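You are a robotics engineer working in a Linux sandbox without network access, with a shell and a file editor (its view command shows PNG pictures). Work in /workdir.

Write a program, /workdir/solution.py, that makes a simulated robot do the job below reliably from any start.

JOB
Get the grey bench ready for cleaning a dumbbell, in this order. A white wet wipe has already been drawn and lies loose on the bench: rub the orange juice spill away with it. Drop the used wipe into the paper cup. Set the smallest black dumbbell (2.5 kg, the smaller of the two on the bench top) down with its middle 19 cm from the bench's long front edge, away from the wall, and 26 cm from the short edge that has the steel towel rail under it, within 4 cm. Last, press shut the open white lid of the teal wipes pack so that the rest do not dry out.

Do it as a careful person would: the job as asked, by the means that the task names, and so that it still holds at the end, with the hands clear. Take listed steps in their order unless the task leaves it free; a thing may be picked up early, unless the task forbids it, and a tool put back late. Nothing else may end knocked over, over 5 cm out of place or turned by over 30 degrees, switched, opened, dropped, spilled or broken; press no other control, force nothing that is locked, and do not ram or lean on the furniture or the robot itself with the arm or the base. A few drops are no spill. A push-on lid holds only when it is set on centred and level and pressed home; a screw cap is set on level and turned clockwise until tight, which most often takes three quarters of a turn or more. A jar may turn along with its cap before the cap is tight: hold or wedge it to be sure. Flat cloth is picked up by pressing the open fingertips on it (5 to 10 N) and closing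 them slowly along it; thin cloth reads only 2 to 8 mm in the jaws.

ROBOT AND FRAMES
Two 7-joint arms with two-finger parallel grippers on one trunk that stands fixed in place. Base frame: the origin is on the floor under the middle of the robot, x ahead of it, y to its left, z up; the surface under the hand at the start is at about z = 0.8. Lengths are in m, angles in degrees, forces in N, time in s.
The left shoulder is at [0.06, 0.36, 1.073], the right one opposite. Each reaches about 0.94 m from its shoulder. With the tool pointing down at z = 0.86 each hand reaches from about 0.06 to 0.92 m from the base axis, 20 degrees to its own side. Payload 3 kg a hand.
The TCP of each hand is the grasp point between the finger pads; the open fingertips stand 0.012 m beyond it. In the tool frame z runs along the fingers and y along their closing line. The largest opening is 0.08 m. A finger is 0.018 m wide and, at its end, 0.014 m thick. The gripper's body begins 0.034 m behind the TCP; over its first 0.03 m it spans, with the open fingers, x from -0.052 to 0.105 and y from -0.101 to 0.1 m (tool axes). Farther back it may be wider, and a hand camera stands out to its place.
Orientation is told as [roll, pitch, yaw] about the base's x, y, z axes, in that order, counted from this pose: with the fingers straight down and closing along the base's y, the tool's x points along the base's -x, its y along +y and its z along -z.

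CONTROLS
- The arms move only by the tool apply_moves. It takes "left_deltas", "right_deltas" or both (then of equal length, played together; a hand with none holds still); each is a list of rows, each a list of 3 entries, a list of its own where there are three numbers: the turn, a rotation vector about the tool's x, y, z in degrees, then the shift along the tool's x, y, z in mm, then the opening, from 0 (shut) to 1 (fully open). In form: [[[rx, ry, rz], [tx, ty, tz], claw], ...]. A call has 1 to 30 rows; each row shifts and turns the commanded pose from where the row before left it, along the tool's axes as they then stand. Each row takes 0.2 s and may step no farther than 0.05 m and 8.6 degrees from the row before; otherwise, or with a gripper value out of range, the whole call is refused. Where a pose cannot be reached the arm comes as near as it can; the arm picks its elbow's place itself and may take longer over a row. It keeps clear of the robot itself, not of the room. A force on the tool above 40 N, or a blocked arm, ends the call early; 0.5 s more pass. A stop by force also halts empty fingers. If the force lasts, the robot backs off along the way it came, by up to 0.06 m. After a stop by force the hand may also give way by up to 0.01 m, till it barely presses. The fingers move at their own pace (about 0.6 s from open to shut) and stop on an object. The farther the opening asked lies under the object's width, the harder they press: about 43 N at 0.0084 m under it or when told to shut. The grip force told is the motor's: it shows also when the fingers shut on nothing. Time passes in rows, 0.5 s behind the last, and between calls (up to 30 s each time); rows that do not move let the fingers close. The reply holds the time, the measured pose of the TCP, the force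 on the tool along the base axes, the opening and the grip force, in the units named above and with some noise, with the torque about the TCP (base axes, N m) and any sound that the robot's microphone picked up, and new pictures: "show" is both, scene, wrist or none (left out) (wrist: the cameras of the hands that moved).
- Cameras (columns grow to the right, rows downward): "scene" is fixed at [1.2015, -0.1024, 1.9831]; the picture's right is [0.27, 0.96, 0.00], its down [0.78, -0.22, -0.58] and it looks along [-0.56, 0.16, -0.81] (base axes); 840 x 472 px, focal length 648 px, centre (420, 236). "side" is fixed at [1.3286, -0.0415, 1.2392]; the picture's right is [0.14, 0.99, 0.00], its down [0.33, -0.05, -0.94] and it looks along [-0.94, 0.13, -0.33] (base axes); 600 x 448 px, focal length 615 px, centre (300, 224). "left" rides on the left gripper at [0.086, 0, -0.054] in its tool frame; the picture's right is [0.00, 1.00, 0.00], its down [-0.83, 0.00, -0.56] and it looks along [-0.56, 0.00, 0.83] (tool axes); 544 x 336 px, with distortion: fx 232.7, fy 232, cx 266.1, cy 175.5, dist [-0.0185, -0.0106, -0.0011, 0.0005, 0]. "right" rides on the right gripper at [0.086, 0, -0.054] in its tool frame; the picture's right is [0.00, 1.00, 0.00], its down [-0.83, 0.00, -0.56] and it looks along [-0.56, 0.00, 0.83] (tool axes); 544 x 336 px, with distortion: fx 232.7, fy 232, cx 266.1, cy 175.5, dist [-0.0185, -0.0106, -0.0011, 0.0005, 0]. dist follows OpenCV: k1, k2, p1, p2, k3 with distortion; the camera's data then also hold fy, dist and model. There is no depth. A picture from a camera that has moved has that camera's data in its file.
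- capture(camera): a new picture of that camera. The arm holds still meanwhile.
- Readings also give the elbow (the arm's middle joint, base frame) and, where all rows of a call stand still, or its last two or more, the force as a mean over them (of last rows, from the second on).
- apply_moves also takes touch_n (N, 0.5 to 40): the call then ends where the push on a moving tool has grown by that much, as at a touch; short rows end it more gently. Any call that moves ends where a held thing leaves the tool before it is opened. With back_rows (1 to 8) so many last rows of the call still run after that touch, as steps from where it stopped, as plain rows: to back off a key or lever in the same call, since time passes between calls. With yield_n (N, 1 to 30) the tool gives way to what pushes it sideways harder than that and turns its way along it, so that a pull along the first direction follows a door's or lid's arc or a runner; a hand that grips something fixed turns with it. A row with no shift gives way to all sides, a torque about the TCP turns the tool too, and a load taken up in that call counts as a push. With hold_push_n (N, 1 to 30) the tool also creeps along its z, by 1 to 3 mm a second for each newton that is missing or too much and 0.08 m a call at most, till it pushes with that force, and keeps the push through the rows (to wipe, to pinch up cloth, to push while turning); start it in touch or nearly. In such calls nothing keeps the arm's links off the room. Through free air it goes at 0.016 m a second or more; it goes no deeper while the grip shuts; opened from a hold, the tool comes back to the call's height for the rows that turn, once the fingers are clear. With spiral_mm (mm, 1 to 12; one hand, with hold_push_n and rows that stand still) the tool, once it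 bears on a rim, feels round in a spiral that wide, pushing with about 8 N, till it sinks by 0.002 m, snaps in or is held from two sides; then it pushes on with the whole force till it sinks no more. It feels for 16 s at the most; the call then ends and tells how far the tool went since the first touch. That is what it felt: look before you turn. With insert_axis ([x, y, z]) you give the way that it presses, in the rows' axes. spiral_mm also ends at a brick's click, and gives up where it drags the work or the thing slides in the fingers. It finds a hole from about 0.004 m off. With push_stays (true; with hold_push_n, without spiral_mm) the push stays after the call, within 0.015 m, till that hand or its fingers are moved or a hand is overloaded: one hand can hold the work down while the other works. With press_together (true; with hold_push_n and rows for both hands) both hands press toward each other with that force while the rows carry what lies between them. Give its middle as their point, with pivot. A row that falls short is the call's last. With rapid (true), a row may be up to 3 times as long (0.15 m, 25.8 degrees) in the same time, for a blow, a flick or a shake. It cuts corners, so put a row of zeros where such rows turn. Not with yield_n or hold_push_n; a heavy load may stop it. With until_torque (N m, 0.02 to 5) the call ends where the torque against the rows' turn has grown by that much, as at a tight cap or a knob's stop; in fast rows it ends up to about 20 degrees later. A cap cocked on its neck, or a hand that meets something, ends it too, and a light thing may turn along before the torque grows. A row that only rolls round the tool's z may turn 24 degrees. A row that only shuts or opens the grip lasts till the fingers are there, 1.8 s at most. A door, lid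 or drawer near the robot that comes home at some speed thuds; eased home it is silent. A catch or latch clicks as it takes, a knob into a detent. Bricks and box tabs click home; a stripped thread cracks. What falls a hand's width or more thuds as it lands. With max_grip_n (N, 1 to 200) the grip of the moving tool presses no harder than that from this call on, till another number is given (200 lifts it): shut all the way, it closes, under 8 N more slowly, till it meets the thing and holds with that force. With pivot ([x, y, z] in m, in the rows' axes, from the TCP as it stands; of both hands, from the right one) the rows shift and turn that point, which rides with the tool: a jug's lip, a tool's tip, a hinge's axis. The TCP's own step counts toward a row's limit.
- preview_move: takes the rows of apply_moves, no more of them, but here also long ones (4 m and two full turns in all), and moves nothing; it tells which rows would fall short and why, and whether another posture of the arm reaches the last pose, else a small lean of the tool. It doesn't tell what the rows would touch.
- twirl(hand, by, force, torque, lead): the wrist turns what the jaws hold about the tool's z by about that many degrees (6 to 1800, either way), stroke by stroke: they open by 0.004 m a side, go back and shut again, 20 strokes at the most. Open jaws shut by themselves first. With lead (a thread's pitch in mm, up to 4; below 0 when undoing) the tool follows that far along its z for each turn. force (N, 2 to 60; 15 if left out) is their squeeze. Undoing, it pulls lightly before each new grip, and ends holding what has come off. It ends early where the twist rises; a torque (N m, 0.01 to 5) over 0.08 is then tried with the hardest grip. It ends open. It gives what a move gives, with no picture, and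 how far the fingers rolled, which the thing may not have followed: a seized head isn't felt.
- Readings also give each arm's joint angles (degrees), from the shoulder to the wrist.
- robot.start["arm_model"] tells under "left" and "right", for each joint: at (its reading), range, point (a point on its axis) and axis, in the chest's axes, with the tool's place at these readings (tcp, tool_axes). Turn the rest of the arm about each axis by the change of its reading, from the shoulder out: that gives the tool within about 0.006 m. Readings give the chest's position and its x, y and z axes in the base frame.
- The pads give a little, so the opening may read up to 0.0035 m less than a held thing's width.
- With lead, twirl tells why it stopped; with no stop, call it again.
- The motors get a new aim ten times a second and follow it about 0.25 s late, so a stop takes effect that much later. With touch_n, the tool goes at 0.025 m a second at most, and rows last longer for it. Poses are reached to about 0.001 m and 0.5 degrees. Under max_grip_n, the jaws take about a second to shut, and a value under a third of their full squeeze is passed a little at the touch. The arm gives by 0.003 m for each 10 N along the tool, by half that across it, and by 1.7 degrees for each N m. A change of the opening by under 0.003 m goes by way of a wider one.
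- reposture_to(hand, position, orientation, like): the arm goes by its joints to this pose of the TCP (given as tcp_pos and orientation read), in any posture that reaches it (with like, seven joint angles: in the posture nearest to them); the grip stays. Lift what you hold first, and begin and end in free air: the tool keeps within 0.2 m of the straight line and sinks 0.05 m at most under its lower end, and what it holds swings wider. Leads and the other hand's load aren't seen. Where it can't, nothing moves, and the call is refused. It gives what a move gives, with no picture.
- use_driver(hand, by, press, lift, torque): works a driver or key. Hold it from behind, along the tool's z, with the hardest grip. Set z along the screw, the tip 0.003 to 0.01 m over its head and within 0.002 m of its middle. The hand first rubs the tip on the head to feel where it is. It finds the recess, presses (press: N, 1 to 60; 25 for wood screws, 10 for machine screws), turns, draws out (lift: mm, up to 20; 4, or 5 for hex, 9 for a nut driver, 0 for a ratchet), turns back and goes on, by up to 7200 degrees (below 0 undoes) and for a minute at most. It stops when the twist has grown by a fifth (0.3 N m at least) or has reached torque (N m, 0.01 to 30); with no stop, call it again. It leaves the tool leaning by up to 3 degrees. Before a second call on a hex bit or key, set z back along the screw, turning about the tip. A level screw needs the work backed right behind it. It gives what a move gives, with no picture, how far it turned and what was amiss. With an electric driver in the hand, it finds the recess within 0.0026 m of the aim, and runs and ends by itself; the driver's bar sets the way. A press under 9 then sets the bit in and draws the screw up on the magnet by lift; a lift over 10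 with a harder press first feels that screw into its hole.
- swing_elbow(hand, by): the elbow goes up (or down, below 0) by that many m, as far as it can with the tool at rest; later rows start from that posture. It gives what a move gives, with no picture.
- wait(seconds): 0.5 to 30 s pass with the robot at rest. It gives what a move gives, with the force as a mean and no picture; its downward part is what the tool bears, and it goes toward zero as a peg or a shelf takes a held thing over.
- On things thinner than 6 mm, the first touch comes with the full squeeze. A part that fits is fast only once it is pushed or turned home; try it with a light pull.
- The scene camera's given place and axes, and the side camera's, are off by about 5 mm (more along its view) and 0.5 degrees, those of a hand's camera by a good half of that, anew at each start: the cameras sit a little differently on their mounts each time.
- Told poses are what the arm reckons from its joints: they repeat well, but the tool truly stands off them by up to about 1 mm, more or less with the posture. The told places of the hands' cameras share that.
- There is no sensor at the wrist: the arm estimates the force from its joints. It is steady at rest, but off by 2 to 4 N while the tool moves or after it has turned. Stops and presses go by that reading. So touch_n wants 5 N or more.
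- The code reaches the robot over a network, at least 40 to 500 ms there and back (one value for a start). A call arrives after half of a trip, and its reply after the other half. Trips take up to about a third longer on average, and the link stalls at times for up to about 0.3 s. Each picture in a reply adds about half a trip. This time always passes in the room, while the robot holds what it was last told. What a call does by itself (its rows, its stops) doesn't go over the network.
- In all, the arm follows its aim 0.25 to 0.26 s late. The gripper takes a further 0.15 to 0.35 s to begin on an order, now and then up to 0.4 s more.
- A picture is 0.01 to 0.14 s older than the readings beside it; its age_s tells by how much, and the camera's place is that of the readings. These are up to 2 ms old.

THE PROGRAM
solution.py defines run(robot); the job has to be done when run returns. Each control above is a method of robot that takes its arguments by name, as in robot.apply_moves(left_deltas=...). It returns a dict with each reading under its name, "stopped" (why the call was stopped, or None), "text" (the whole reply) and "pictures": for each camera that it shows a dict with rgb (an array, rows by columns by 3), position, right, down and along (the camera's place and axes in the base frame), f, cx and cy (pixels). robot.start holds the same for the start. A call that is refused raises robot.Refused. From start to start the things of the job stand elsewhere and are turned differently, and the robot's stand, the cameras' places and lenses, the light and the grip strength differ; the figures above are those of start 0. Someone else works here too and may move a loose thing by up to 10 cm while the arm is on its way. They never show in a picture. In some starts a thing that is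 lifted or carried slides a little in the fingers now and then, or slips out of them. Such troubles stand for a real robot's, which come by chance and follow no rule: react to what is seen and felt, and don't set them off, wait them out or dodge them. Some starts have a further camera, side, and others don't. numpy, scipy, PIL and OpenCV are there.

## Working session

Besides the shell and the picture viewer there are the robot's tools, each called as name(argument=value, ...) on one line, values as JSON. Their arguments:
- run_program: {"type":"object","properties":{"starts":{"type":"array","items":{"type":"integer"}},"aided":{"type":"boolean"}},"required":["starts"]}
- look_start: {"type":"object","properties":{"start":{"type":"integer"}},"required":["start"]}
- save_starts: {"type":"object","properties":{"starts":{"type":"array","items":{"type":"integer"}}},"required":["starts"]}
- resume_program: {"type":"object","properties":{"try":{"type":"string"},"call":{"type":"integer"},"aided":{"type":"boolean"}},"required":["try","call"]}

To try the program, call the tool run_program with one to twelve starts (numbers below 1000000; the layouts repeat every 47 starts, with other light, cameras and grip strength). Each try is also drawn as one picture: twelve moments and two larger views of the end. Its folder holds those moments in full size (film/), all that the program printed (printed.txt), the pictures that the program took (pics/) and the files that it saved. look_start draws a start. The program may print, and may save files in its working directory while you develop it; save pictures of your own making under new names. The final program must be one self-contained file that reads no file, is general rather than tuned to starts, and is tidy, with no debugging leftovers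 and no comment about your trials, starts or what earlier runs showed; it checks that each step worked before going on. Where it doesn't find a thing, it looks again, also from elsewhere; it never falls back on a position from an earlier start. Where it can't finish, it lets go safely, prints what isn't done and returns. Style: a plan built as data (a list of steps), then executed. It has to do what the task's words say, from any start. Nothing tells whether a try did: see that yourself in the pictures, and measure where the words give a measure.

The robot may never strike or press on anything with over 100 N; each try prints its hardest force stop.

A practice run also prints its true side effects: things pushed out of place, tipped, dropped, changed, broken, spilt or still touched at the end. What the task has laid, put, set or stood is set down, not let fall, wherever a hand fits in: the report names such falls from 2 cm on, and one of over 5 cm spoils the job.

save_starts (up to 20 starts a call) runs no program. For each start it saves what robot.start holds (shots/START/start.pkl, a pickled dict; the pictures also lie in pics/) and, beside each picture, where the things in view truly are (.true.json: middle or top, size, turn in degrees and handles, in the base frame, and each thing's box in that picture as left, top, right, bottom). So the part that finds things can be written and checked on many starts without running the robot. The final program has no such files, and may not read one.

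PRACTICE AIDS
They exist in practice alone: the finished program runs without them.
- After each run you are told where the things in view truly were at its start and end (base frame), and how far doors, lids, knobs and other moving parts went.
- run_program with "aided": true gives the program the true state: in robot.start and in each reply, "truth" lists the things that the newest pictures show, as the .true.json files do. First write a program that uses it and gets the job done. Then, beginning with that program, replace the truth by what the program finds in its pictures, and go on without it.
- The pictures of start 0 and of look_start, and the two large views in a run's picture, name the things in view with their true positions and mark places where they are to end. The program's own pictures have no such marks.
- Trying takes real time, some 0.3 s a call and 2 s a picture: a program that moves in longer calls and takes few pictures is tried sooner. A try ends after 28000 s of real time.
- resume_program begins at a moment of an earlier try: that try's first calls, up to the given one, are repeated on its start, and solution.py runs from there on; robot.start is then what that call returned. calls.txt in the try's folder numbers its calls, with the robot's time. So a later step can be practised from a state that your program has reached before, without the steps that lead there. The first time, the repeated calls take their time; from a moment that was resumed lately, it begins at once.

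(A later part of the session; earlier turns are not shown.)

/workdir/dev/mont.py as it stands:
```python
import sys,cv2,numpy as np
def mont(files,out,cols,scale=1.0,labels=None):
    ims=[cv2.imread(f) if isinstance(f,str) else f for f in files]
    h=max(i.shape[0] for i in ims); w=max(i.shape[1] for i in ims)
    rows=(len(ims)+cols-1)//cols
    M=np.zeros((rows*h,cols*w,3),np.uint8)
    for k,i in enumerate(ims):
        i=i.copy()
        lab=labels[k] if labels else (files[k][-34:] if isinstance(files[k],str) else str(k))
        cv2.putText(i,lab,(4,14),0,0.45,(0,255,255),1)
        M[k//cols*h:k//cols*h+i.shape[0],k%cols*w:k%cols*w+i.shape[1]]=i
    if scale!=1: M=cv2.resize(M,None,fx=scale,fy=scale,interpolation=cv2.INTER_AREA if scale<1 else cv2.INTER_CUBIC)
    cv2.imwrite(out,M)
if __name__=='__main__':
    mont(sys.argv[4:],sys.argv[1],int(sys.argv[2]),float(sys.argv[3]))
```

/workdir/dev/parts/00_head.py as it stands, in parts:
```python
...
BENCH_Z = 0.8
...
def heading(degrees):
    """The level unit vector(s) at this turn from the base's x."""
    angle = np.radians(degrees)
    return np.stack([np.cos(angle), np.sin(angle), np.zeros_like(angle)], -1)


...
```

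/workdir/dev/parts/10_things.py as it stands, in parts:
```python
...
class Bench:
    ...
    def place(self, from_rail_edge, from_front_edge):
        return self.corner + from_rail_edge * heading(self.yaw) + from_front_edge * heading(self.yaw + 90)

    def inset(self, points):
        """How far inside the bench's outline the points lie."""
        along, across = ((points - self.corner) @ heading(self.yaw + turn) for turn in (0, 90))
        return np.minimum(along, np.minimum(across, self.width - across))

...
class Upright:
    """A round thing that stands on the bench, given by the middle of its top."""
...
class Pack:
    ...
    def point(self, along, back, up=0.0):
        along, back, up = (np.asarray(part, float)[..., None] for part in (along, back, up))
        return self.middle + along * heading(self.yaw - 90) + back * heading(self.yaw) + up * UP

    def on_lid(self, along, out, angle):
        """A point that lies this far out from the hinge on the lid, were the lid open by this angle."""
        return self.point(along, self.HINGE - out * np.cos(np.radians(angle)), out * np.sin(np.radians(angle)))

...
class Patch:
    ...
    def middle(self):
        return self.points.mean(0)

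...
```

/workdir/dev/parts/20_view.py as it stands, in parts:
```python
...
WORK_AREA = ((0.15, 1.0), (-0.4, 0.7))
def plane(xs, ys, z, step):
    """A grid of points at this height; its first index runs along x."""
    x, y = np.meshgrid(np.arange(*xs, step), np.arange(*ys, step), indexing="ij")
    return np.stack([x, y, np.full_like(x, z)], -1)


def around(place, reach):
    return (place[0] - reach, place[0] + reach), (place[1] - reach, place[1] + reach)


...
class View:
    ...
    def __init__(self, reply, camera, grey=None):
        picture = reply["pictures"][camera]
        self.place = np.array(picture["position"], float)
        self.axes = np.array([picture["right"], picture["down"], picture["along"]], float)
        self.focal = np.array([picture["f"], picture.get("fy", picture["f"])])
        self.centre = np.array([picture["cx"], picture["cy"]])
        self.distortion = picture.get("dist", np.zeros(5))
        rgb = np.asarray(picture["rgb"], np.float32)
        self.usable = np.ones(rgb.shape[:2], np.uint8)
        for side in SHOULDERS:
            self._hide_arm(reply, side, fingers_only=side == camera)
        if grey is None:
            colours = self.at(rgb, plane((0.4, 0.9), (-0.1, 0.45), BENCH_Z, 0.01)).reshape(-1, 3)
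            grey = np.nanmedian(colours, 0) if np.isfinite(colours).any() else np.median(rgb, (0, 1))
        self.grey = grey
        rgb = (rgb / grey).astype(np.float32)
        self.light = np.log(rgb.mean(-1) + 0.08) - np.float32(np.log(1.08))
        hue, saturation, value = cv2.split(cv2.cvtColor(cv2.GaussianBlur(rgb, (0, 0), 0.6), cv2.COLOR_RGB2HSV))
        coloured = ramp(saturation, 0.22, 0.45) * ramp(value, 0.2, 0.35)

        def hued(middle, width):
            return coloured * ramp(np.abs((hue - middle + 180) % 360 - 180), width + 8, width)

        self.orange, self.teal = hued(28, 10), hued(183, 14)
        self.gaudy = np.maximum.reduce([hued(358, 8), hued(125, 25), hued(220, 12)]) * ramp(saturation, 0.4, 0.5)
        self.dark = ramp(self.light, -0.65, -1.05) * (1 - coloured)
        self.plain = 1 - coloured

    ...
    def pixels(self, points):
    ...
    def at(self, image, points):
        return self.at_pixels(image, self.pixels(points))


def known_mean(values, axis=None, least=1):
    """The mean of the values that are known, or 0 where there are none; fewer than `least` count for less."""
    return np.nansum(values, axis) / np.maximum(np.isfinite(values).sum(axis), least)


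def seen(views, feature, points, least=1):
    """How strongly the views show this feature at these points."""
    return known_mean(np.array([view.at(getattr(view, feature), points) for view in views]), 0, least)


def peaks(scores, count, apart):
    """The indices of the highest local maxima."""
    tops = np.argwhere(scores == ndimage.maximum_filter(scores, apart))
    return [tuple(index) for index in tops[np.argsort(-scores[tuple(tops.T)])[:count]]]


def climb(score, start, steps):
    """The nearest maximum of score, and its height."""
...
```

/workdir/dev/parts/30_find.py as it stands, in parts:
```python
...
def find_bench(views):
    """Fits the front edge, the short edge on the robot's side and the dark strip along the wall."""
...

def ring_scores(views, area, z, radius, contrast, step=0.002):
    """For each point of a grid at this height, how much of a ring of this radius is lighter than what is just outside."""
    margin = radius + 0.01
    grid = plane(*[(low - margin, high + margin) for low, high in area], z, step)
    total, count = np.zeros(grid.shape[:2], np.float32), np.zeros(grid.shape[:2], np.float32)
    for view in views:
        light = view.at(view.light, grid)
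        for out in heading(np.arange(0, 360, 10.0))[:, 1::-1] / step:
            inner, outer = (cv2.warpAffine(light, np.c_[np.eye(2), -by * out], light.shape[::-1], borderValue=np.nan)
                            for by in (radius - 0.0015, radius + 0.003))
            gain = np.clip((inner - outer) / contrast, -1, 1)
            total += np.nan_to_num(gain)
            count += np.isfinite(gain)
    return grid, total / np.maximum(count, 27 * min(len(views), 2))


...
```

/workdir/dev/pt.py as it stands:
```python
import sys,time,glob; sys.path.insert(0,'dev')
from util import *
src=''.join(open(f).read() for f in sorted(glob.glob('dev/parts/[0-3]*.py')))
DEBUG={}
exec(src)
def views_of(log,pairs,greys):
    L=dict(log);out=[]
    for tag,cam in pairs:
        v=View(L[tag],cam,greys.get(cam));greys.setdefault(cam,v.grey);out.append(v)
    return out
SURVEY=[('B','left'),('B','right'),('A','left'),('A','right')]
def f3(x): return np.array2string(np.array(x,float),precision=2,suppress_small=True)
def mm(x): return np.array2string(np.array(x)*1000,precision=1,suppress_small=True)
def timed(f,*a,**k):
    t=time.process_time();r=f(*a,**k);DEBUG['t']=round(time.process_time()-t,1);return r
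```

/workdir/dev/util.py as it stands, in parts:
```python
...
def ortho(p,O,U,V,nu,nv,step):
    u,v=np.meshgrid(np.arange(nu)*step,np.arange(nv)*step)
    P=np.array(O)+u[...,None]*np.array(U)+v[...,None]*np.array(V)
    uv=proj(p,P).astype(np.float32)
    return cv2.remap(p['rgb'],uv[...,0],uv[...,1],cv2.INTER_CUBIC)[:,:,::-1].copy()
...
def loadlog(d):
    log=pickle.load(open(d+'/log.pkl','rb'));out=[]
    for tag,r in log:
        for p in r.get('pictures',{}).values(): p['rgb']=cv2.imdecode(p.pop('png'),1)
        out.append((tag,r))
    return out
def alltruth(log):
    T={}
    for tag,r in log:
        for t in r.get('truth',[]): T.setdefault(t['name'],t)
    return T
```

View /workdir/view/a.png

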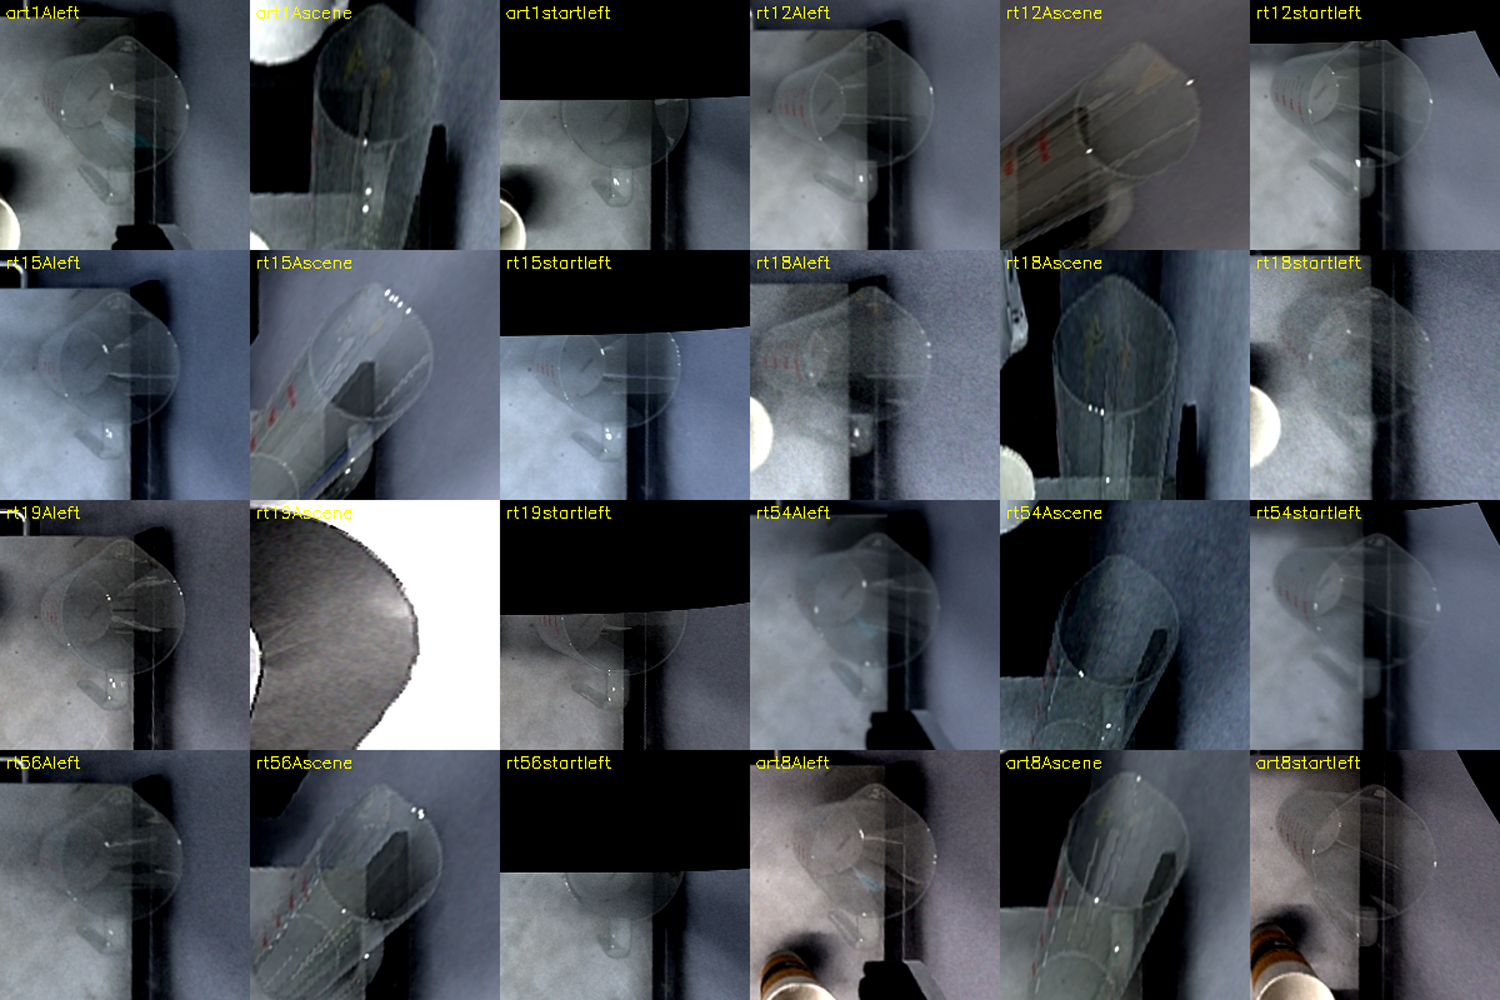

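```bash
cd /workdir; cat > dev/t4.py <<'EOF'
exec(open('dev/pt.py').read())
def ridge_scores(view, grid, radius, contrast, d, step=0.002,big=0.25):
    light=view.at(cv2.GaussianBlur(view.light,(0,0),0.7),grid)
    light[view.at(view.plain,grid)<0.5]=np.nan
    total=np.zeros(light.shape,np.float32);count=total.copy()
    for out in heading(np.arange(0,360,6.0))[:,1::-1]/step:
        a,b,c=(cv2.warpAffine(light,np.c_[np.eye(2),-by*out],light.shape[::-1],borderValue=np.nan) for by in (radius-d,radius,radius+d))
        r=b-(a+c)/2
        gain=np.clip(r/contrast,-1,1)*(np.abs(a-c)<big)
        total+=np.nan_to_num(gain);count+=np.isfinite(gain)
    return total/np.maximum(count,45)
for d in sorted(glob.glob('runs/007_*')):
    log=loadlog(d);T=alltruth(log);g={};V=views_of(log,SURVEY,g)
    B=find_bench(V);j=np.array(T['measuring jug']['centre'])
    G=plane(*WORK_AREA,.945,.002)
    print(d)
    for R,dd,c in((0.058,0.004,0.01),(0.0595,0.004,0.01),(0.058,0.003,0.01)):
        S=ridge_scores(V[2],G,R,c,dd)*(B.inset(G)>0.03)
        print('  ',R,dd,[(mm((G[i]-j)[:2]),round(float(S[i]),2)) for i in peaks(S,3,15)])
EOF
python3 dev/t4.py
```

```text
runs/007_start1
   0.058 0.004 [('[ -42. -217.]', 0.65), ('[28.  3.]', 0.6), ('[   2. -225.]', 0.59)]
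   0.0595 0.004 [('[ -42. -219.]', 0.64), ('[-12.  -1.]', 0.63), ('[30.  1.]', 0.59)]
   0.058 0.003 [('[-12.  -1.]', 0.56), ('[   2. -225.]', 0.53), ('[ -44. -217.]', 0.51)]
runs/007_start12
   0.058 0.004 [('[-18.  -5.]', 0.83), ('[ -18. -187.]', 0.63), ('[ 130. -283.]', 0.59)]
   0.0595 0.004 [('[-18.  -5.]', 0.69), ('[ -28. -187.]', 0.64), ('[  90. -259.]', 0.54)]
   0.058 0.003 [('[-20.  -5.]', 0.81), ('[  90. -259.]', 0.51), ('[ -18. -189.]', 0.5)]
runs/007_start15
   0.058 0.004 [('[-10.  -7.]', 0.67), ('[ -22. -235.]', 0.6), ('[  -8. -341.]', 0.56)]
   0.0595 0.004 [('[  -8. -341.]', 0.56), ('[ -24. -229.]', 0.55), ('[  36. -259.]', 0.53)]
   0.058 0.003 [('[-10.  -7.]', 0.68), ('[  -8. -341.]', 0.48), ('[ -22. -235.]', 0.48)]
runs/007_start18
   0.058 0.004 [('[-16.  -5.]', 0.88), ('[ -24. -291.]', 0.58), ('[   8. -291.]', 0.57)]
   0.0595 0.004 [('[-16.  -7.]', 0.74), ('[ -42. -249.]', 0.55), ('[-58.  13.]', 0.52)]
   0.058 0.003 [('[-16.  -5.]', 0.88), ('[  12. -197.]', 0.54), ('[   6. -295.]', 0.49)]
runs/007_start19
   0.058 0.004 [('[ -22. -161.]', 0.71), ('[-10.  -5.]', 0.67), ('[ -20. -219.]', 0.54)]
   0.0595 0.004 [('[-12.  -3.]', 0.75), ('[ -22. -163.]', 0.71), ('[ 254. -155.]', 0.5)]
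   0.058 0.003 [('[-10.  -3.]', 0.64), ('[ -22. -147.]', 0.53), ('[ -22. -219.]', 0.46)]
runs/007_start54
   0.058 0.004 [('[-14.   1.]', 0.63), ('[ -60. -193.]', 0.55), ('[186. -91.]', 0.55)]
   0.0595 0.004 [('[ -62. -193.]', 0.58), ('[-16.   1.]', 0.55), ('[188. -89.]', 0.53)]
   0.058 0.003 [('[-16.   1.]', 0.62), ('[188. -91.]', 0.45), ('[36.  1.]', 0.45)]
runs/007_start56
   0.058 0.004 [('[-12.  -5.]', 0.81), ('[ -44. -197.]', 0.61), ('[96.  9.]', 0.58)]
   0.0595 0.004 [('[ -44. -201.]', 0.62), ('[-14.  -5.]', 0.62), ('[ -28. -203.]', 0.55)]
   0.058 0.003 [('[-14.  -5.]', 0.76), ('[ -44. -195.]', 0.52), ('[ -48. -223.]', 0.51)]
runs/007_start8
   0.058 0.004 [('[-16.  -3.]', 0.57), ('[ -44. -189.]', 0.55), ('[24.  1.]', 0.53)]
   0.0595 0.004 [('[24.  3.]', 0.58), ('[ -60. -191.]', 0.55), ('[100. -81.]', 0.51)]
   0.058 0.003 [('[-16.  -3.]', 0.6), ('[   0. -223.]', 0.5), ('[ -44. -189.]', 0.48)]
```

```bash
cd /workdir; cat > dev/t4.py <<'EOF'
exec(open('dev/pt.py').read())
def ring_map(view, grid, radius, gain, d=0.003,step=0.002):
    light=view.at(view.light,grid)
    total=np.zeros(light.shape,np.float32);count=total.copy()
    for out in heading(np.arange(0,360,7.5))[:,1::-1]/step:
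        a,b,c=(cv2.warpAffine(light,np.c_[np.eye(2),-by*out],light.shape[::-1],borderValue=np.nan) for by in (radius-d,radius,radius+d))
        g=gain(a,b,c)
        total+=np.nan_to_num(g);count+=np.isfinite(g)
    return total/np.maximum(count,36),count/48
for d in sorted(glob.glob('runs/007_*')):
    log=loadlog(d);T=alltruth(log);g={};V=views_of(log,SURVEY+[('A','scene')],g)
    B=find_bench(V[:4]);j=np.array(T['paper cup']['centre'])
    G=plane(*WORK_AREA,.912,.002)
    print(d)
    near=np.linalg.norm((G-j)[...,:2],axis=-1)
    for nm,R,gain in(('edge',0.043,lambda a,b,c:np.clip((b-c)/0.12,-1,1)),('ridge',0.043,lambda a,b,c:np.clip((b-(a+c)/2)/0.06,-1,1))):
        out=[];Ss=[];Ws=[]
        for v in V:
            S,W=ring_map(v,G,R,gain,0.004);S*=B.inset(G)>0.02
            out.append('%.2f/%.2f'%(S[near<0.015].max(),S[near>0.03].max()));Ss.append(ndimage.maximum_filter(S,5));Ws.append(W>0.5)
        S=(np.array(Ss)*Ws)[:4].sum(0)/np.maximum(np.sum(Ws[:4],0),2)
        print('  ',nm,out,'all %.2f/%.2f'%(S[near<0.015].max(),S[near>0.03].max()))
EOF
python3 dev/t4.py
```

```text
runs/007_start1
   edge ['0.91/0.59', '0.99/0.76', '0.87/0.59', '0.64/0.54', '0.32/0.57'] all 0.92/0.63
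   ridge ['1.00/0.55', '0.92/0.57', '0.99/0.74', '0.64/0.57', '0.31/0.52'] all 0.97/0.44
runs/007_start12
   edge ['0.67/0.64', '1.00/0.56', '0.71/0.50', '0.47/0.57', '0.99/0.66'] all 0.81/0.49
   ridge ['0.86/0.48', '0.93/0.59', '0.72/0.55', '0.43/0.59', '1.00/0.45'] all 0.90/0.52
runs/007_start15
   edge ['0.88/0.61', '1.00/0.61', '0.07/0.62', '0.00/0.59', '1.00/0.56'] all 0.94/0.54
   ridge ['0.89/0.50', '0.90/0.56', '0.00/0.59', '0.00/0.51', '1.00/0.50'] all 0.90/0.42
runs/007_start18
   edge ['0.60/0.63', '0.29/0.62', '0.99/0.51', '0.00/0.58', '0.95/0.69'] all 0.80/0.45
   ridge ['0.68/0.52', '0.25/0.59', '1.00/0.54', '0.00/0.68', '0.97/0.66'] all 0.84/0.45
runs/007_start19
   edge ['0.75/0.57', '1.00/0.63', '0.25/0.58', '0.00/0.53', '0.97/0.48'] all 0.87/0.50
   ridge ['0.87/0.48', '0.85/0.57', '0.22/0.48', '0.00/0.57', '0.89/0.46'] all 0.86/0.44
runs/007_start54
   edge ['1.00/0.60', '0.07/0.77', '0.69/0.61', '0.00/0.59', '1.00/0.55'] all 0.85/0.56
   ridge ['1.00/0.49', '0.00/0.55', '0.69/0.69', '0.00/0.45', '0.99/0.54'] all 0.85/0.40
runs/007_start56
   edge ['0.75/0.67', '1.00/0.62', '0.00/0.57', '0.00/0.51', '1.00/0.65'] all 0.88/0.48
   ridge ['0.82/0.51', '0.98/0.61', '0.00/0.64', '0.00/0.70', '1.00/0.51'] all 0.90/0.50
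runs/007_start8
   edge ['0.98/0.60', '0.99/0.73', '0.94/0.53', '0.00/0.56', '1.00/0.62'] all 0.97/0.58
   ridge ['1.00/0.54', '0.98/0.63', '0.96/0.57', '0.00/0.59', '1.00/0.44'] all 0.98/0.39
```

```bash
cd /workdir; python3 - <<'EOF'
p='dev/parts/30_find.py';s=open(p).read()
s=s[:s.index('def ring_scores')]+'''def find_rim(views, bench, area, height, radius, contrast, width):
    """Looks for a thin light ring at this height over the bench. Gives its middle and how much of it shows."""
    step, margin = 0.002, radius + 0.01
    grid = plane(*[(low - margin, high + margin) for low, high in area], BENCH_Z + height, step)
    outs = heading(np.arange(0, 360, 7.5))[:, 1::-1] / step
    maps = []
    for view in views:
        light = view.at(cv2.GaussianBlur(view.light, (0, 0), 0.5), grid)
        total, count = np.zeros_like(light), np.zeros_like(light)
        for out in outs:
            inner, on, outer = (cv2.warpAffine(light, np.c_[np.eye(2), -by * out], light.shape[::-1],
                                               borderValue=np.nan) for by in (radius - width, radius, radius + width))
            gain = np.clip((on - (inner + outer) / 2) / contrast, -1, 1) * (np.abs(inner - outer) < 25 * contrast)
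            total += np.nan_to_num(gain)
            count += np.isfinite(gain)
        maps.append(np.where(count > 0.6 * len(outs), total / np.maximum(count, 0.75 * len(outs)), np.nan))
    lenient = [ndimage.maximum_filter(np.nan_to_num(scores), 5) + 0 * scores for scores in maps]
    scores = known_mean(np.array(lenient), 0, min(len(views), 2)) * (bench.inset(grid) > 0.02)
    best = np.unravel_index(np.argmax(scores), scores.shape)
    sharp = known_mean(np.array(maps), 0) * (np.linalg.norm(grid - grid[best], axis=-1) < 0.012)
    weights = np.maximum(sharp - 0.6 * sharp.max(), 0) + 1e-12
    DEBUG["rim"] = [scores[i] for i in peaks(scores + 1e-3 * known_mean(np.array(maps), 0), 2, 25)]
    return np.average(grid.reshape(-1, 3), 0, weights.ravel()), scores[best]


def find_cup(views, bench, area=WORK_AREA):
    """Looks for the white rim of the paper cup."""
    top, score = find_rim(views, bench, area, CUP_HEIGHT, CUP_RADIUS - 0.0015, 0.06, 0.004)
    return Upright(top, CUP_RADIUS) if score > 0.68 else None


def find_jug(views, bench):
    """Looks for the faint rim of the clear jug."""
    top, score = find_rim(views, bench, WORK_AREA, JUG_HEIGHT, JUG_RADIUS - 0.001, 0.01, 0.003)
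    return Upright(top, JUG_RADIUS) if score > 0.4 else None

'''
open(p,'w').write(s)
EOF
cat > dev/t3.py <<'EOF'
exec(open('dev/pt.py').read())
for d in sorted(glob.glob('runs/007_*')):
    log=loadlog(d);T=alltruth(log);g={};V=views_of(log,SURVEY,g)
    B=timed(find_bench,V);print(d)
    t=T['paper cup']
    for nm,vs,area in(('survey',V,WORK_AREA),('high',views_of(log,[('high1','left')],g),around(t['centre'],0.15))):
        C=timed(find_cup,vs,B,area);print('   cup',nm,C and mm((C.top-t['centre'])[:2]),f3(DEBUG['rim']),DEBUG['t'])
    for vs in (V,V[2:3],V[2:]+views_of(log,[('A','scene')],g)):
        C=timed(find_jug,vs,B);print('   jug',C and mm((C.top-T['measuring jug']['centre'])[:2]),f3(DEBUG['rim']),DEBUG['t'])
EOF
python3 dev/t3.py
cat > dev/t4.py <<'EOF'
exec(open('dev/pt.py').read())
from mont import mont
ims=[];lab=[]
for d in sorted(glob.glob('runs/007_*')):
    log=loadlog(d);T=alltruth(log);L=dict(log)
    j=np.array(T['wipes pack']['centre']);
    for tag,cam in (('A','left'),('A','right'),('pack','left')):
        p=L[tag]['pictures'][cam]
        im=ortho(p,[j[0]-.15,j[1]-.11,.85],[0,1,0],[1,0,0],260,250,.0012)
        ims.append(im);lab.append(d[-4:]+tag+cam)
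mont(ims,'view/a.png',6,1,lab)
EOF
python3 dev/t4.py
```

```text
runs/007_start1
   cup survey [-0.7 -3.2] [0.99 0.45] 1.2
   cup high [-2.4 -2.8] [1. 1.] 0.0
   jug [  55.9 -110.7] [0.47 0.43] 1.3
   jug [ -34.3 -216. ] [0.55 0.54] 0.3
   jug [ -29.  -209.9] [0.46 0.45] 1.0
runs/007_start12
   cup survey [-0.5 -2.4] [0.94 0.55] 1.2
   cup high [-3.7 -4.4] [0.99 0.38] 0.0
   jug [ -10.3 -287.7] [0.45 0.44] 1.3
   jug [-19.1  -4. ] [0.71 0.48] 0.4
   jug [-8.4 10.6] [0.55 0.39] 1.0
runs/007_start15
   cup survey [ 1.1 -1.8] [0.9  0.53] 1.1
   cup high [ 4.8 -5.3] [0.94 0.49] 0.0
   jug [ -15.1 -236.3] [0.41 0.41] 1.2
   jug [-9.1 -8. ] [0.67 0.46] 0.3
   jug [-12.2  -7. ] [0.71 0.41] 0.9
runs/007_start18
   cup survey [-0.7 -5. ] [0.72 0.45] 1.2
   cup high [ 1.  -2.7] [0.96 0.52] 0.0
   jug [ -51.1 -378.1] [0.45 0.43] 1.3
   jug [-15.4  -5.9] [0.83 0.59] 0.4
   jug [-19.7  -8.6] [0.77 0.42] 1.0
runs/007_start19
   cup survey [-6.2 -6.3] [0.81 0.46] 1.1
   cup high [ 1.6 -3.6] [1.   0.44] 0.0
   jug [ -10.4 -267. ] [0.49 0.45] 1.3
   jug [  94. -287.] [0.51 0.5 ] 0.3
   jug [ -10.4 -267. ] [0.49 0.44] 0.9
runs/007_start54
   cup survey None [0.5  0.46] 1.1
   cup high [-3.6  0.5] [1. 1.] 0.0
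   jug [ -43.6 -432. ] [0.49 0.43] 1.2
   jug [-14.8   0.6] [0.63 0.51] 0.3
   jug [ -49.2 -226.6] [0.43 0.43] 1.0
runs/007_start56
   cup survey [-0.8 -3.2] [0.88 0.51] 1.1
   cup high [-0.1 -3.6] [0.97 0.51] 0.0
   jug [ -30.1 -311. ] [0.47 0.47] 1.2
   jug [-13.2  -5.7] [0.74 0.53] 0.3
   jug [-13.6  -0.8] [0.74 0.43] 0.9
runs/007_start8
   cup survey [-3.8 -2.6] [0.99 0.38] 1.1
   cup high [-2.6 -1.7] [0.96 0.48] 0.0
   jug [  21.5 -216.1] [0.43 0.42] 1.3
   jug [-15.4  -2.7] [0.64 0.5 ] 0.3
   jug [-21.2  -1.1] [0.5  0.43] 0.9
```

View /workdir/view/a.png

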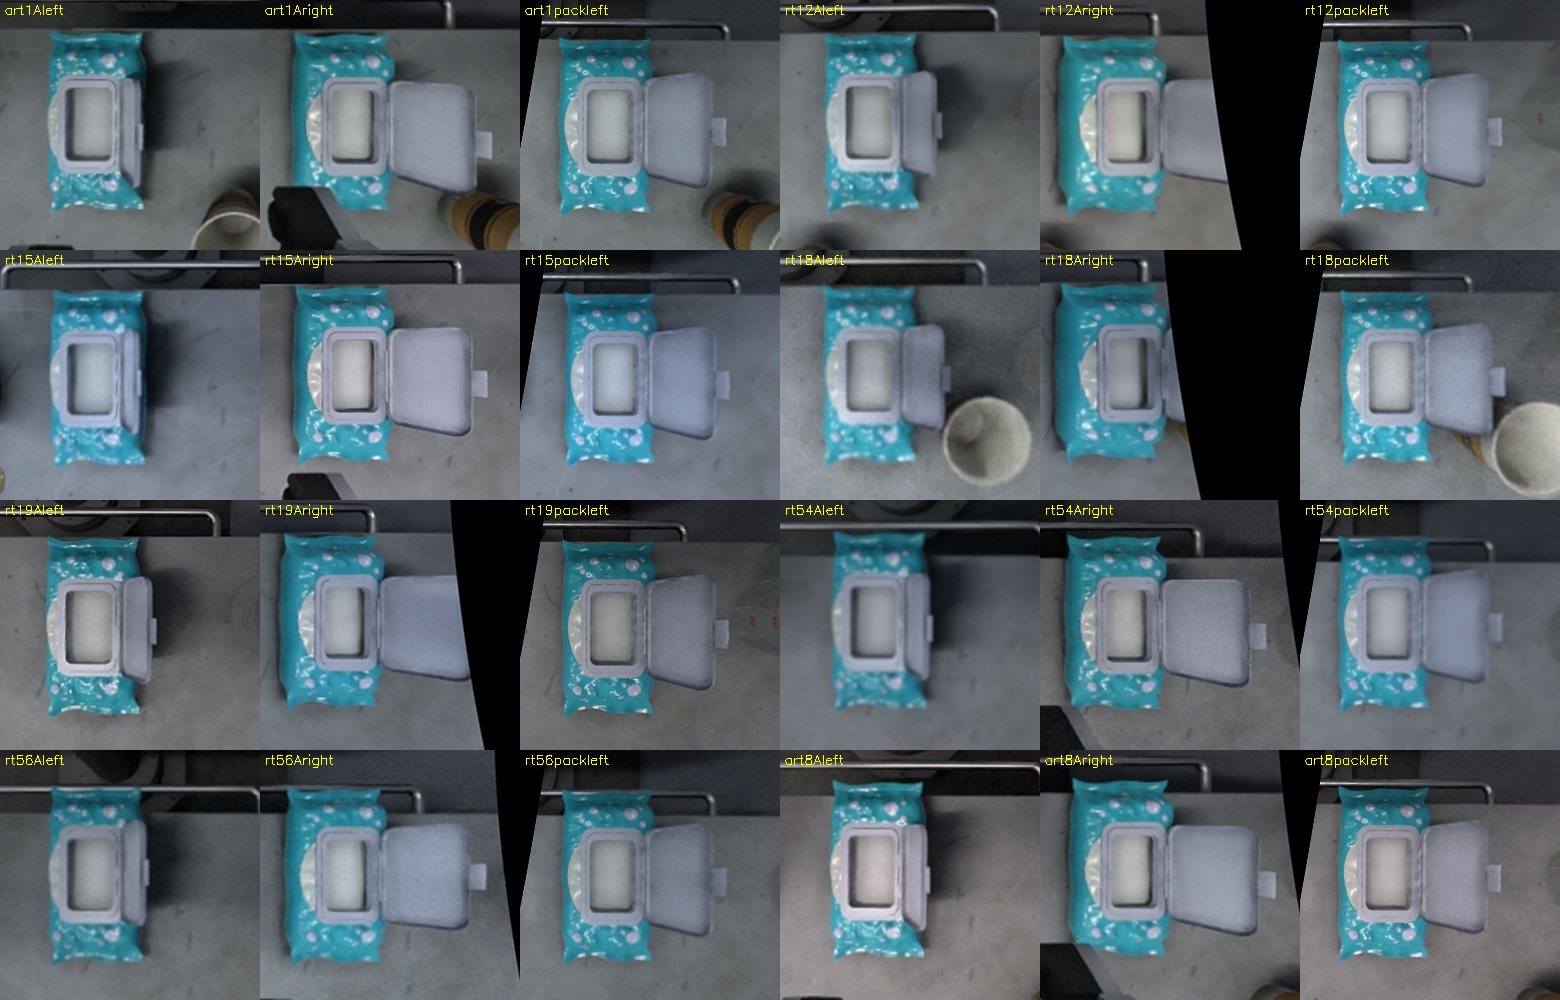

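```bash
cd /workdir; python3 - <<'EOF'
p='dev/parts/30_find.py';s=open(p).read()
s=s[:s.index('def find_rim')]+'''def find_rim(views, bench, area, height, radius, contrast, width):
    """Looks for a thin light ring at this height over the bench. Gives how much of it shows, and its middle."""
    step, margin = 0.002, radius + 0.01
    grid = plane(*[(low - margin, high + margin) for low, high in area], BENCH_Z + height, step)
    outs = heading(np.arange(0, 360, 7.5))[:, 1::-1] / step
    totals, count = np.zeros((len(views), *grid.shape[:2])), 0
    for view, total in zip(views, totals):
        light = view.at(cv2.GaussianBlur(view.light, (0, 0), 0.5), grid)
        for out in outs:
            inner, on, outer = (cv2.warpAffine(light, np.c_[np.eye(2), -by * out], light.shape[::-1],
                                               borderValue=np.nan) for by in (radius - width, radius, radius + width))
            gain = np.clip((on - (inner + outer) / 2) / contrast, -1, 1) * (np.abs(inner - outer) < 25 * contrast)
            total += np.nan_to_num(gain)
            count = count + np.isfinite(gain)
    enough = len(outs) * (0.75 if len(views) == 1 else 1.4)
    scores = ndimage.maximum_filter(totals, (1, 5, 5)).sum(0) / np.maximum(count, enough) * (bench.inset(grid) > 0.02)
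    best = np.unravel_index(np.argmax(scores), scores.shape)
    sharp = totals.sum(0) * (np.linalg.norm(grid - grid[best], axis=-1) < 0.012)
    weights = np.maximum(sharp - 0.6 * sharp.max(), 0) + 1e-12
    DEBUG["rim"] = scores[best], (scores * (np.linalg.norm(grid - grid[best], axis=-1) > 0.03)).max()
    return scores[best], np.average(grid.reshape(-1, 3), 0, weights.ravel())


def find_cup(views, bench, area=WORK_AREA):
    """Looks for the white rim of the paper cup."""
    score, top = find_rim(views, bench, area, CUP_HEIGHT, CUP_RADIUS - 0.0015, 0.06, 0.004)
    return Upright(top, CUP_RADIUS) if score > 0.68 else None


def find_jug(views, bench):
    """Looks along the wall for the faint rim of the clear jug."""
    wall = bench.place(0.2, bench.width)[1]
    area = WORK_AREA[0], (wall - 0.1, wall - JUG_RADIUS)
    score, top = max((find_rim([view], bench, area, JUG_HEIGHT, JUG_RADIUS - 0.001, 0.01, 0.003) for view in views),
                     key=lambda fit: fit[0])
    DEBUG["jug"] = score
    return Upright(top, JUG_RADIUS) if score > 0.4 else None


def edge_steps(views, feature, points, outward, reach):
    """By how much the feature is stronger just inside these points of an outline than just outside."""
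    offsets = reach * np.array([0.3, 0.65, 1])[:, None, None] * outward
    return np.array([(view.at(getattr(view, feature), points - offsets)
                      - view.at(getattr(view, feature), points + offsets)).mean(0) for view in views])


def pack_outline(views, pack, reach):
    """How well the pack's sides and ends, and the ends of its white frame, lie on the border of the teal."""
    along, back = heading(pack.yaw - 90), heading(pack.yaw)
    spread, seam = np.linspace(-1, 1, 8), -pack.HEIGHT / 2
    edges = []
    for sign in (-1, 1):
        edges.append((pack.point(sign * pack.FRAME_HALF_LENGTH, 0.025 * spread), -sign * along))
        edges.append((pack.point(sign * pack.HALF_LENGTH, 0.04 * spread, seam), sign * along))
        edges += [(pack.point(end * 0.085 + 0.02 * spread, sign * pack.HALF_WIDTH, seam), sign * back) for end in (-1, 1)]
    points, outward = np.vstack([edge[0] for edge in edges]), np.repeat([edge[1] for edge in edges], len(spread), 0)
    return known_mean(edge_steps(views, "teal", points, outward, reach), least=50)


def lid_outline(views, pack):
    """How well the three free edges of the lid lie on edges in the pictures."""
    along, spread = heading(pack.yaw - 90), np.linspace(0, 1, 10)
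    out = pack.on_lid(0, 1, pack.lid_angle) - pack.on_lid(0, 0, 0)
    sides = [pack.on_lid(sign * pack.FRAME_HALF_LENGTH, 0.015 + 0.045 * spread, pack.lid_angle) for sign in (-1, 1)]
    ends = [pack.on_lid(sign * (0.017 + 0.03 * spread), pack.LID, pack.lid_angle) for sign in (-1, 1)]
    points, outward = np.vstack(sides + ends), np.repeat([-along, along, out, out], len(spread), 0)
    steps = {feature: edge_steps(views, feature, points, outward, 0.007) for feature in ("light", "blue", "teal")}
    change = np.abs(steps["light"]) / 0.25 + np.abs(steps["blue"]) / 0.1
    return known_mean(np.minimum(change, 1) * (steps["teal"] < 0.3), least=25)


def find_pack(views, bench, area=WORK_AREA):
    """Looks for a teal rectangle of the pack's size with a white middle, then for the lid on either long side."""
    step, yaws = 0.006, np.arange(0, 180, 7.5)
    grid = plane(*area, BENCH_Z + 0.65 * Pack.HEIGHT, step)
    teal = seen(views, "teal", grid).astype(np.float32)
    offsets = plane(*around((0, 0), 26.5 * step), 0, step) + [step / 2, step / 2, 0]
    scores = []
    for yaw in yaws:
        along, back = np.abs(offsets @ heading(yaw - 90)), np.abs(offsets @ heading(yaw))
        ends = (along > Pack.FRAME_HALF_LENGTH) & (along < Pack.HALF_LENGTH) & (back < Pack.HALF_WIDTH)
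        rest = (along < Pack.HALF_LENGTH + 0.02) & (back < Pack.HALF_WIDTH + 0.02) & ~ends
        scores.append(cv2.filter2D(teal, -1, ends / ends.sum() - rest / rest.sum(), borderType=cv2.BORDER_CONSTANT))
    turn, i, j = np.unravel_index(np.argmax(scores), np.shape(scores))

    def built(numbers, lid_angle=0):
        return Pack(np.array([numbers[0], numbers[1], BENCH_Z + Pack.HEIGHT]), numbers[2], lid_angle)

    numbers = [*grid[i, j, :2], yaws[turn]]
    for reach in (0.015, 0.007):
        numbers, score = climb(lambda trial: pack_outline(views, built(trial), reach), numbers,
                               np.array([0.003, 0.003, 2]))
    packs = [built(numbers + [0, 0, flip], angle) for flip in (0, 180) for angle in range(0, 150, 5)]
    DEBUG["pack"] = score, np.max(scores)
    DEBUG["lid"] = np.reshape([lid_outline(views, pack) for pack in packs], (2, -1))
    return max(packs, key=lambda pack: lid_outline(views, pack)) if score > 0.25 else None

'''
open(p,'w').write(s)
p='dev/parts/20_view.py';s=open(p).read()
s=s.replace('''        hue, saturation, value = cv2.split(cv2.cvtColor(cv2.GaussianBlur(rgb, (0, 0), 0.6), cv2.COLOR_RGB2HSV))
''','''        rgb = cv2.GaussianBlur(rgb, (0, 0), 0.6)
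        self.blue = np.log((rgb[..., 2] + 0.08) / (rgb[..., :2].mean(-1) + 0.08))
        hue, saturation, value = cv2.split(cv2.cvtColor(rgb, cv2.COLOR_RGB2HSV))
''')
open(p,'w').write(s)
EOF
cat > dev/t3.py <<'EOF'
exec(open('dev/pt.py').read())
for d in sorted(glob.glob('runs/007_*')):
    log=loadlog(d);T=alltruth(log);g={};V=views_of(log,SURVEY,g)
    B=timed(find_bench,V);print(d)
    t=T['paper cup']
    for nm,vs,area in(('survey',V,WORK_AREA),('high',views_of(log,[('high1','left')],g),around(t['centre'],0.15))):
        C=timed(find_cup,vs,B,area);print('   cup',nm,C and mm((C.top-t['centre'])[:2]),f3(DEBUG['rim']),DEBUG['t'],end='')
    C=timed(find_jug,V,B);print('   jug',C and mm((C.top-T['measuring jug']['centre'])[:2]),f3(DEBUG['jug']),DEBUG['t'])
    t=T['wipes pack']
    for nm,vs,area in(('survey',V,WORK_AREA),('close',views_of(log,[('pack','left')],g),around(t['centre'],0.25))):
        P=timed(find_pack,vs,B,area);print('   pack',nm,P and (mm((P.middle-t['centre'])[:2]),round(float(P.yaw),1),P.lid_angle),f3(DEBUG['pack']),f3(DEBUG['lid'][0][::4]),f3(DEBUG['lid'][1][::4]),DEBUG['t'])
EOF
python3 dev/t3.py
```

```text
runs/007_start1
   cup survey [-0.8 -3.4] [0.98 0.45] 1.2   cup high [-2.4 -2.8] [1.   0.59] 0.0   jug [218.1 -33.7] 0.58 0.2
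   pack survey ('[-1.1 -1.1]', 90.0, 125) [0.57 0.66] [0.93 0.78 0.76 0.65 0.51 0.58 0.81 0.91] [0.93 0.71 0.59 0.56 0.53 0.43 0.38 0.36] 0.3
   pack close ('[ 1.6 -2.3]', 89.7, 135) [0.78 0.72] [0.86 0.78 0.6  0.56 0.42 0.56 0.94 1.  ] [0.72 0.66 0.72 0.82 0.61 0.38 0.37 0.21] 0.1
runs/007_start12
   cup survey [-1.4 -2.8] [0.97 0.58] 1.1   cup high [-3.7 -4.4] [0.99 0.38] 0.0   jug [-19.1  -3.9] 0.72 0.2
   pack survey ('[-0.9 -5.3]', 90.2, 125) [0.6  0.66] [0.85 0.62 0.66 0.53 0.67 0.73 0.82 0.83] [0.81 0.69 0.55 0.51 0.51 0.49 0.33 0.51] 0.3
   pack close ('[ 2.2 -3.3]', 90.3, 125) [0.79 0.68] [0.88 0.79 0.56 0.52 0.42 0.53 0.99 1.  ] [0.71 0.65 0.68 0.78 0.57 0.3  0.39 0.22] 0.1
runs/007_start15
   cup survey [ 1.6 -3. ] [0.88 0.55] 1.1   cup high [ 4.8 -5.3] [0.94 0.49] 0.0   jug [-9.3 -7.8] 0.7 0.2
   pack survey ('[ 1.4 -0. ]', 90.4, 125) [0.56 0.67] [0.89 0.75 0.74 0.64 0.5  0.55 0.85 0.88] [0.83 0.71 0.59 0.51 0.56 0.42 0.43 0.42] 0.3
   pack close ('[5.1 4.6]', 89.7, 130) [0.78 0.68] [0.84 0.81 0.54 0.46 0.42 0.59 0.92 0.93] [0.7  0.64 0.63 0.84 0.54 0.34 0.41 0.21] 0.1
runs/007_start18
   cup survey [-0.6 -4.9] [1.04 0.58] 1.1   cup high [ 1.  -2.7] [0.96 0.52] 0.0   jug [-15.6  -6.3] 0.84 0.2
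   pack survey ('[-0.9 -4.3]', 90.1, 125) [0.65 0.67] [0.84 0.74 0.68 0.68 0.53 0.62 0.87 0.91] [0.83 0.89 0.76 0.7  0.52 0.59 0.45 0.37] 0.3
   pack close ('[ 2.5 -0.1]', 89.9, 125) [0.78 0.67] [0.89 0.78 0.55 0.42 0.41 0.6  1.   1.  ] [0.68 0.69 0.64 0.81 0.55 0.3  0.4  0.23] 0.1
runs/007_start19
   cup survey [-1.7 -5.8] [0.85 0.44] 1.1   cup high [ 1.6 -3.6] [1.   0.44] 0.0   jug [236.  -35.4] 0.6 0.2
   pack survey ('[-0.4 -5.4]', 90.3, 125) [0.62 0.65] [0.82 0.63 0.73 0.6  0.51 0.75 0.89 0.85] [0.87 0.66 0.54 0.64 0.57 0.5  0.4  0.51] 0.3
   pack close ('[4.4 2.3]', 89.7, 130) [0.8 0.7] [0.92 0.84 0.57 0.48 0.4  0.57 0.95 1.  ] [0.74 0.68 0.66 0.84 0.58 0.41 0.37 0.24] 0.1
runs/007_start54
   cup survey [-4.8 -0.6] [1.02 0.44] 1.1   cup high [-3.6  0.5] [1.   0.47] 0.0   jug [-15.    0.7] 0.63 0.2
   pack survey ('[-0.3 -0.9]', 91.2, 125) [0.56 0.64] [0.85 0.69 0.74 0.65 0.58 0.77 0.85 0.87] [0.82 0.61 0.56 0.54 0.44 0.46 0.36 0.48] 0.3
   pack close ('[-2.3 -3.3]', 89.6, 135) [0.77 0.69] [0.9  0.79 0.59 0.42 0.41 0.55 0.98 1.  ] [0.71 0.65 0.67 0.82 0.55 0.34 0.46 0.29] 0.1
runs/007_start56
   cup survey [-0.5 -3.4] [0.94 0.55] 1.0   cup high [-0.1 -3.6] [0.97 0.51] 0.0   jug [-13.4  -5.4] 0.72 0.1
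   pack survey ('[ 1.  -3.8]', 90.5, 125) [0.66 0.68] [0.78 0.67 0.73 0.61 0.57 0.62 0.89 0.88] [0.86 0.64 0.56 0.53 0.49 0.52 0.32 0.52] 0.3
   pack close ('[1.4 0.9]', 89.7, 130) [0.78 0.67] [0.88 0.8  0.55 0.46 0.4  0.55 0.94 0.97] [0.69 0.66 0.67 0.84 0.56 0.36 0.46 0.27] 0.1
runs/007_start8
   cup survey [-3.8 -2.6] [0.99 0.46] 1.1   cup high [-2.6 -1.7] [0.96 0.48] 0.0   jug [-15.3  -2.3] 0.56 0.2
   pack survey ('[-5.  -1.3]', 89.9, 125) [0.62 0.69] [0.88 0.77 0.75 0.63 0.53 0.65 0.92 0.87] [0.88 0.67 0.61 0.65 0.58 0.47 0.43 0.54] 0.3
   pack close ('[-2.  -3.4]', 89.4, 135) [0.8 0.7] [0.89 0.78 0.56 0.39 0.46 0.56 1.   0.99] [0.71 0.67 0.68 0.82 0.56 0.34 0.42 0.3 ] 0.1
```

```bash
cd /workdir; cat > dev/t4.py <<'EOF'
exec(open('dev/pt.py').read())
from mont import mont
ims=[]
for d in ['runs/007_start1','runs/007_start19','runs/007_start8']:
    log=loadlog(d);T=alltruth(log);g={};V=views_of(log,SURVEY,g);L=dict(log)
    B=find_bench(V);j=np.array(T['measuring jug']['centre'])
    wall = B.place(0.2, B.width)[1];area = WORK_AREA[0], (wall - 0.1, wall - JUG_RADIUS)
    for v,(tag,cam) in zip(V,SURVEY):
        s,top=find_rim([v],B,area,JUG_HEIGHT, JUG_RADIUS - 0.001, 0.01, 0.003);print(d,tag,cam,f3(DEBUG['rim']),mm(top-j))
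        im=L[tag]['pictures'][cam]['rgb'][:,:,::-1].copy()
        for p in v.pixels(top+0.058*heading(np.arange(0,360,20.))): cv2.circle(im,tuple(int(x) for x in p),1,(0,255,0),-1)
        if cam=='left' or tag=='B': ims.append(im)
mont(ims,'view/a.png',3,0.9)
EOF
python3 dev/t4.py; ls runs/006_start0/pics runs/005_start0/pics runs/004_start0/pics runs/003_start0/pics | grep png | tr '\n' ' '
```

```text
runs/007_start1 B left [0.58 0.49] [218.1 -33.7  73. ]
runs/007_start1 B right [0.3  0.27] [147.1 -35.5  73. ]
runs/007_start1 A left [0.55 0.47] [-11.4  -1.5  73. ]
runs/007_start1 A right [0. 0.] [85.   1.1 73. ]
runs/007_start19 B left [0.6  0.56] [236.  -35.4  73. ]
runs/007_start19 B right [0.39 0.38] [231.   58.1  73. ]
runs/007_start19 A left [0.52 0.48] [-10.2  -3.7  73. ]
runs/007_start19 A right [0. 0.] [135.   -2.7  73. ]
runs/007_start8 B left [0.5  0.49] [283.4  17.5  73. ]
runs/007_start8 B right [0.31 0.3 ] [144.3 -37.8  73. ]
runs/007_start8 A left [0.56 0.49] [-15.3  -2.3  73. ]
runs/007_start8 A right [0. 0.] [85.  -0.1 73. ]
000_left.png 000_right.png 000_scene.png 000_side.png 001_right.png 002_left.png 004_right.png 007_left.png 008_left.png 010_left.png 011_right.png 015_left.png 016_right.png 017_left.png 018_right.png 021_left.png 023_right.png 024_left.png 025_right.png 019_right.png 024_left.png 026_right.png 027_left.png 028_left.png 030_right.png 031_left.png 032_right.png 033_right.png 036_left.png 037_right.png 038_left.png 040_left.png 041_right.png 045_right.png 046_right.png 048_right.png 048_scene.png 049_right.png 050_right.png 054_right.png 060_right.png 061_right.png 064_right.png 065_right.png 066_right.png 069_right.png 070_left.png 071_left.png 073_left.png 074_left.png 075_left.png 077_left.png 078_left.png 079_right.png 080_left.png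 081_left.png 083_left.png 084_left.png 085_left.png 085_scene.png 086_right.png 
```

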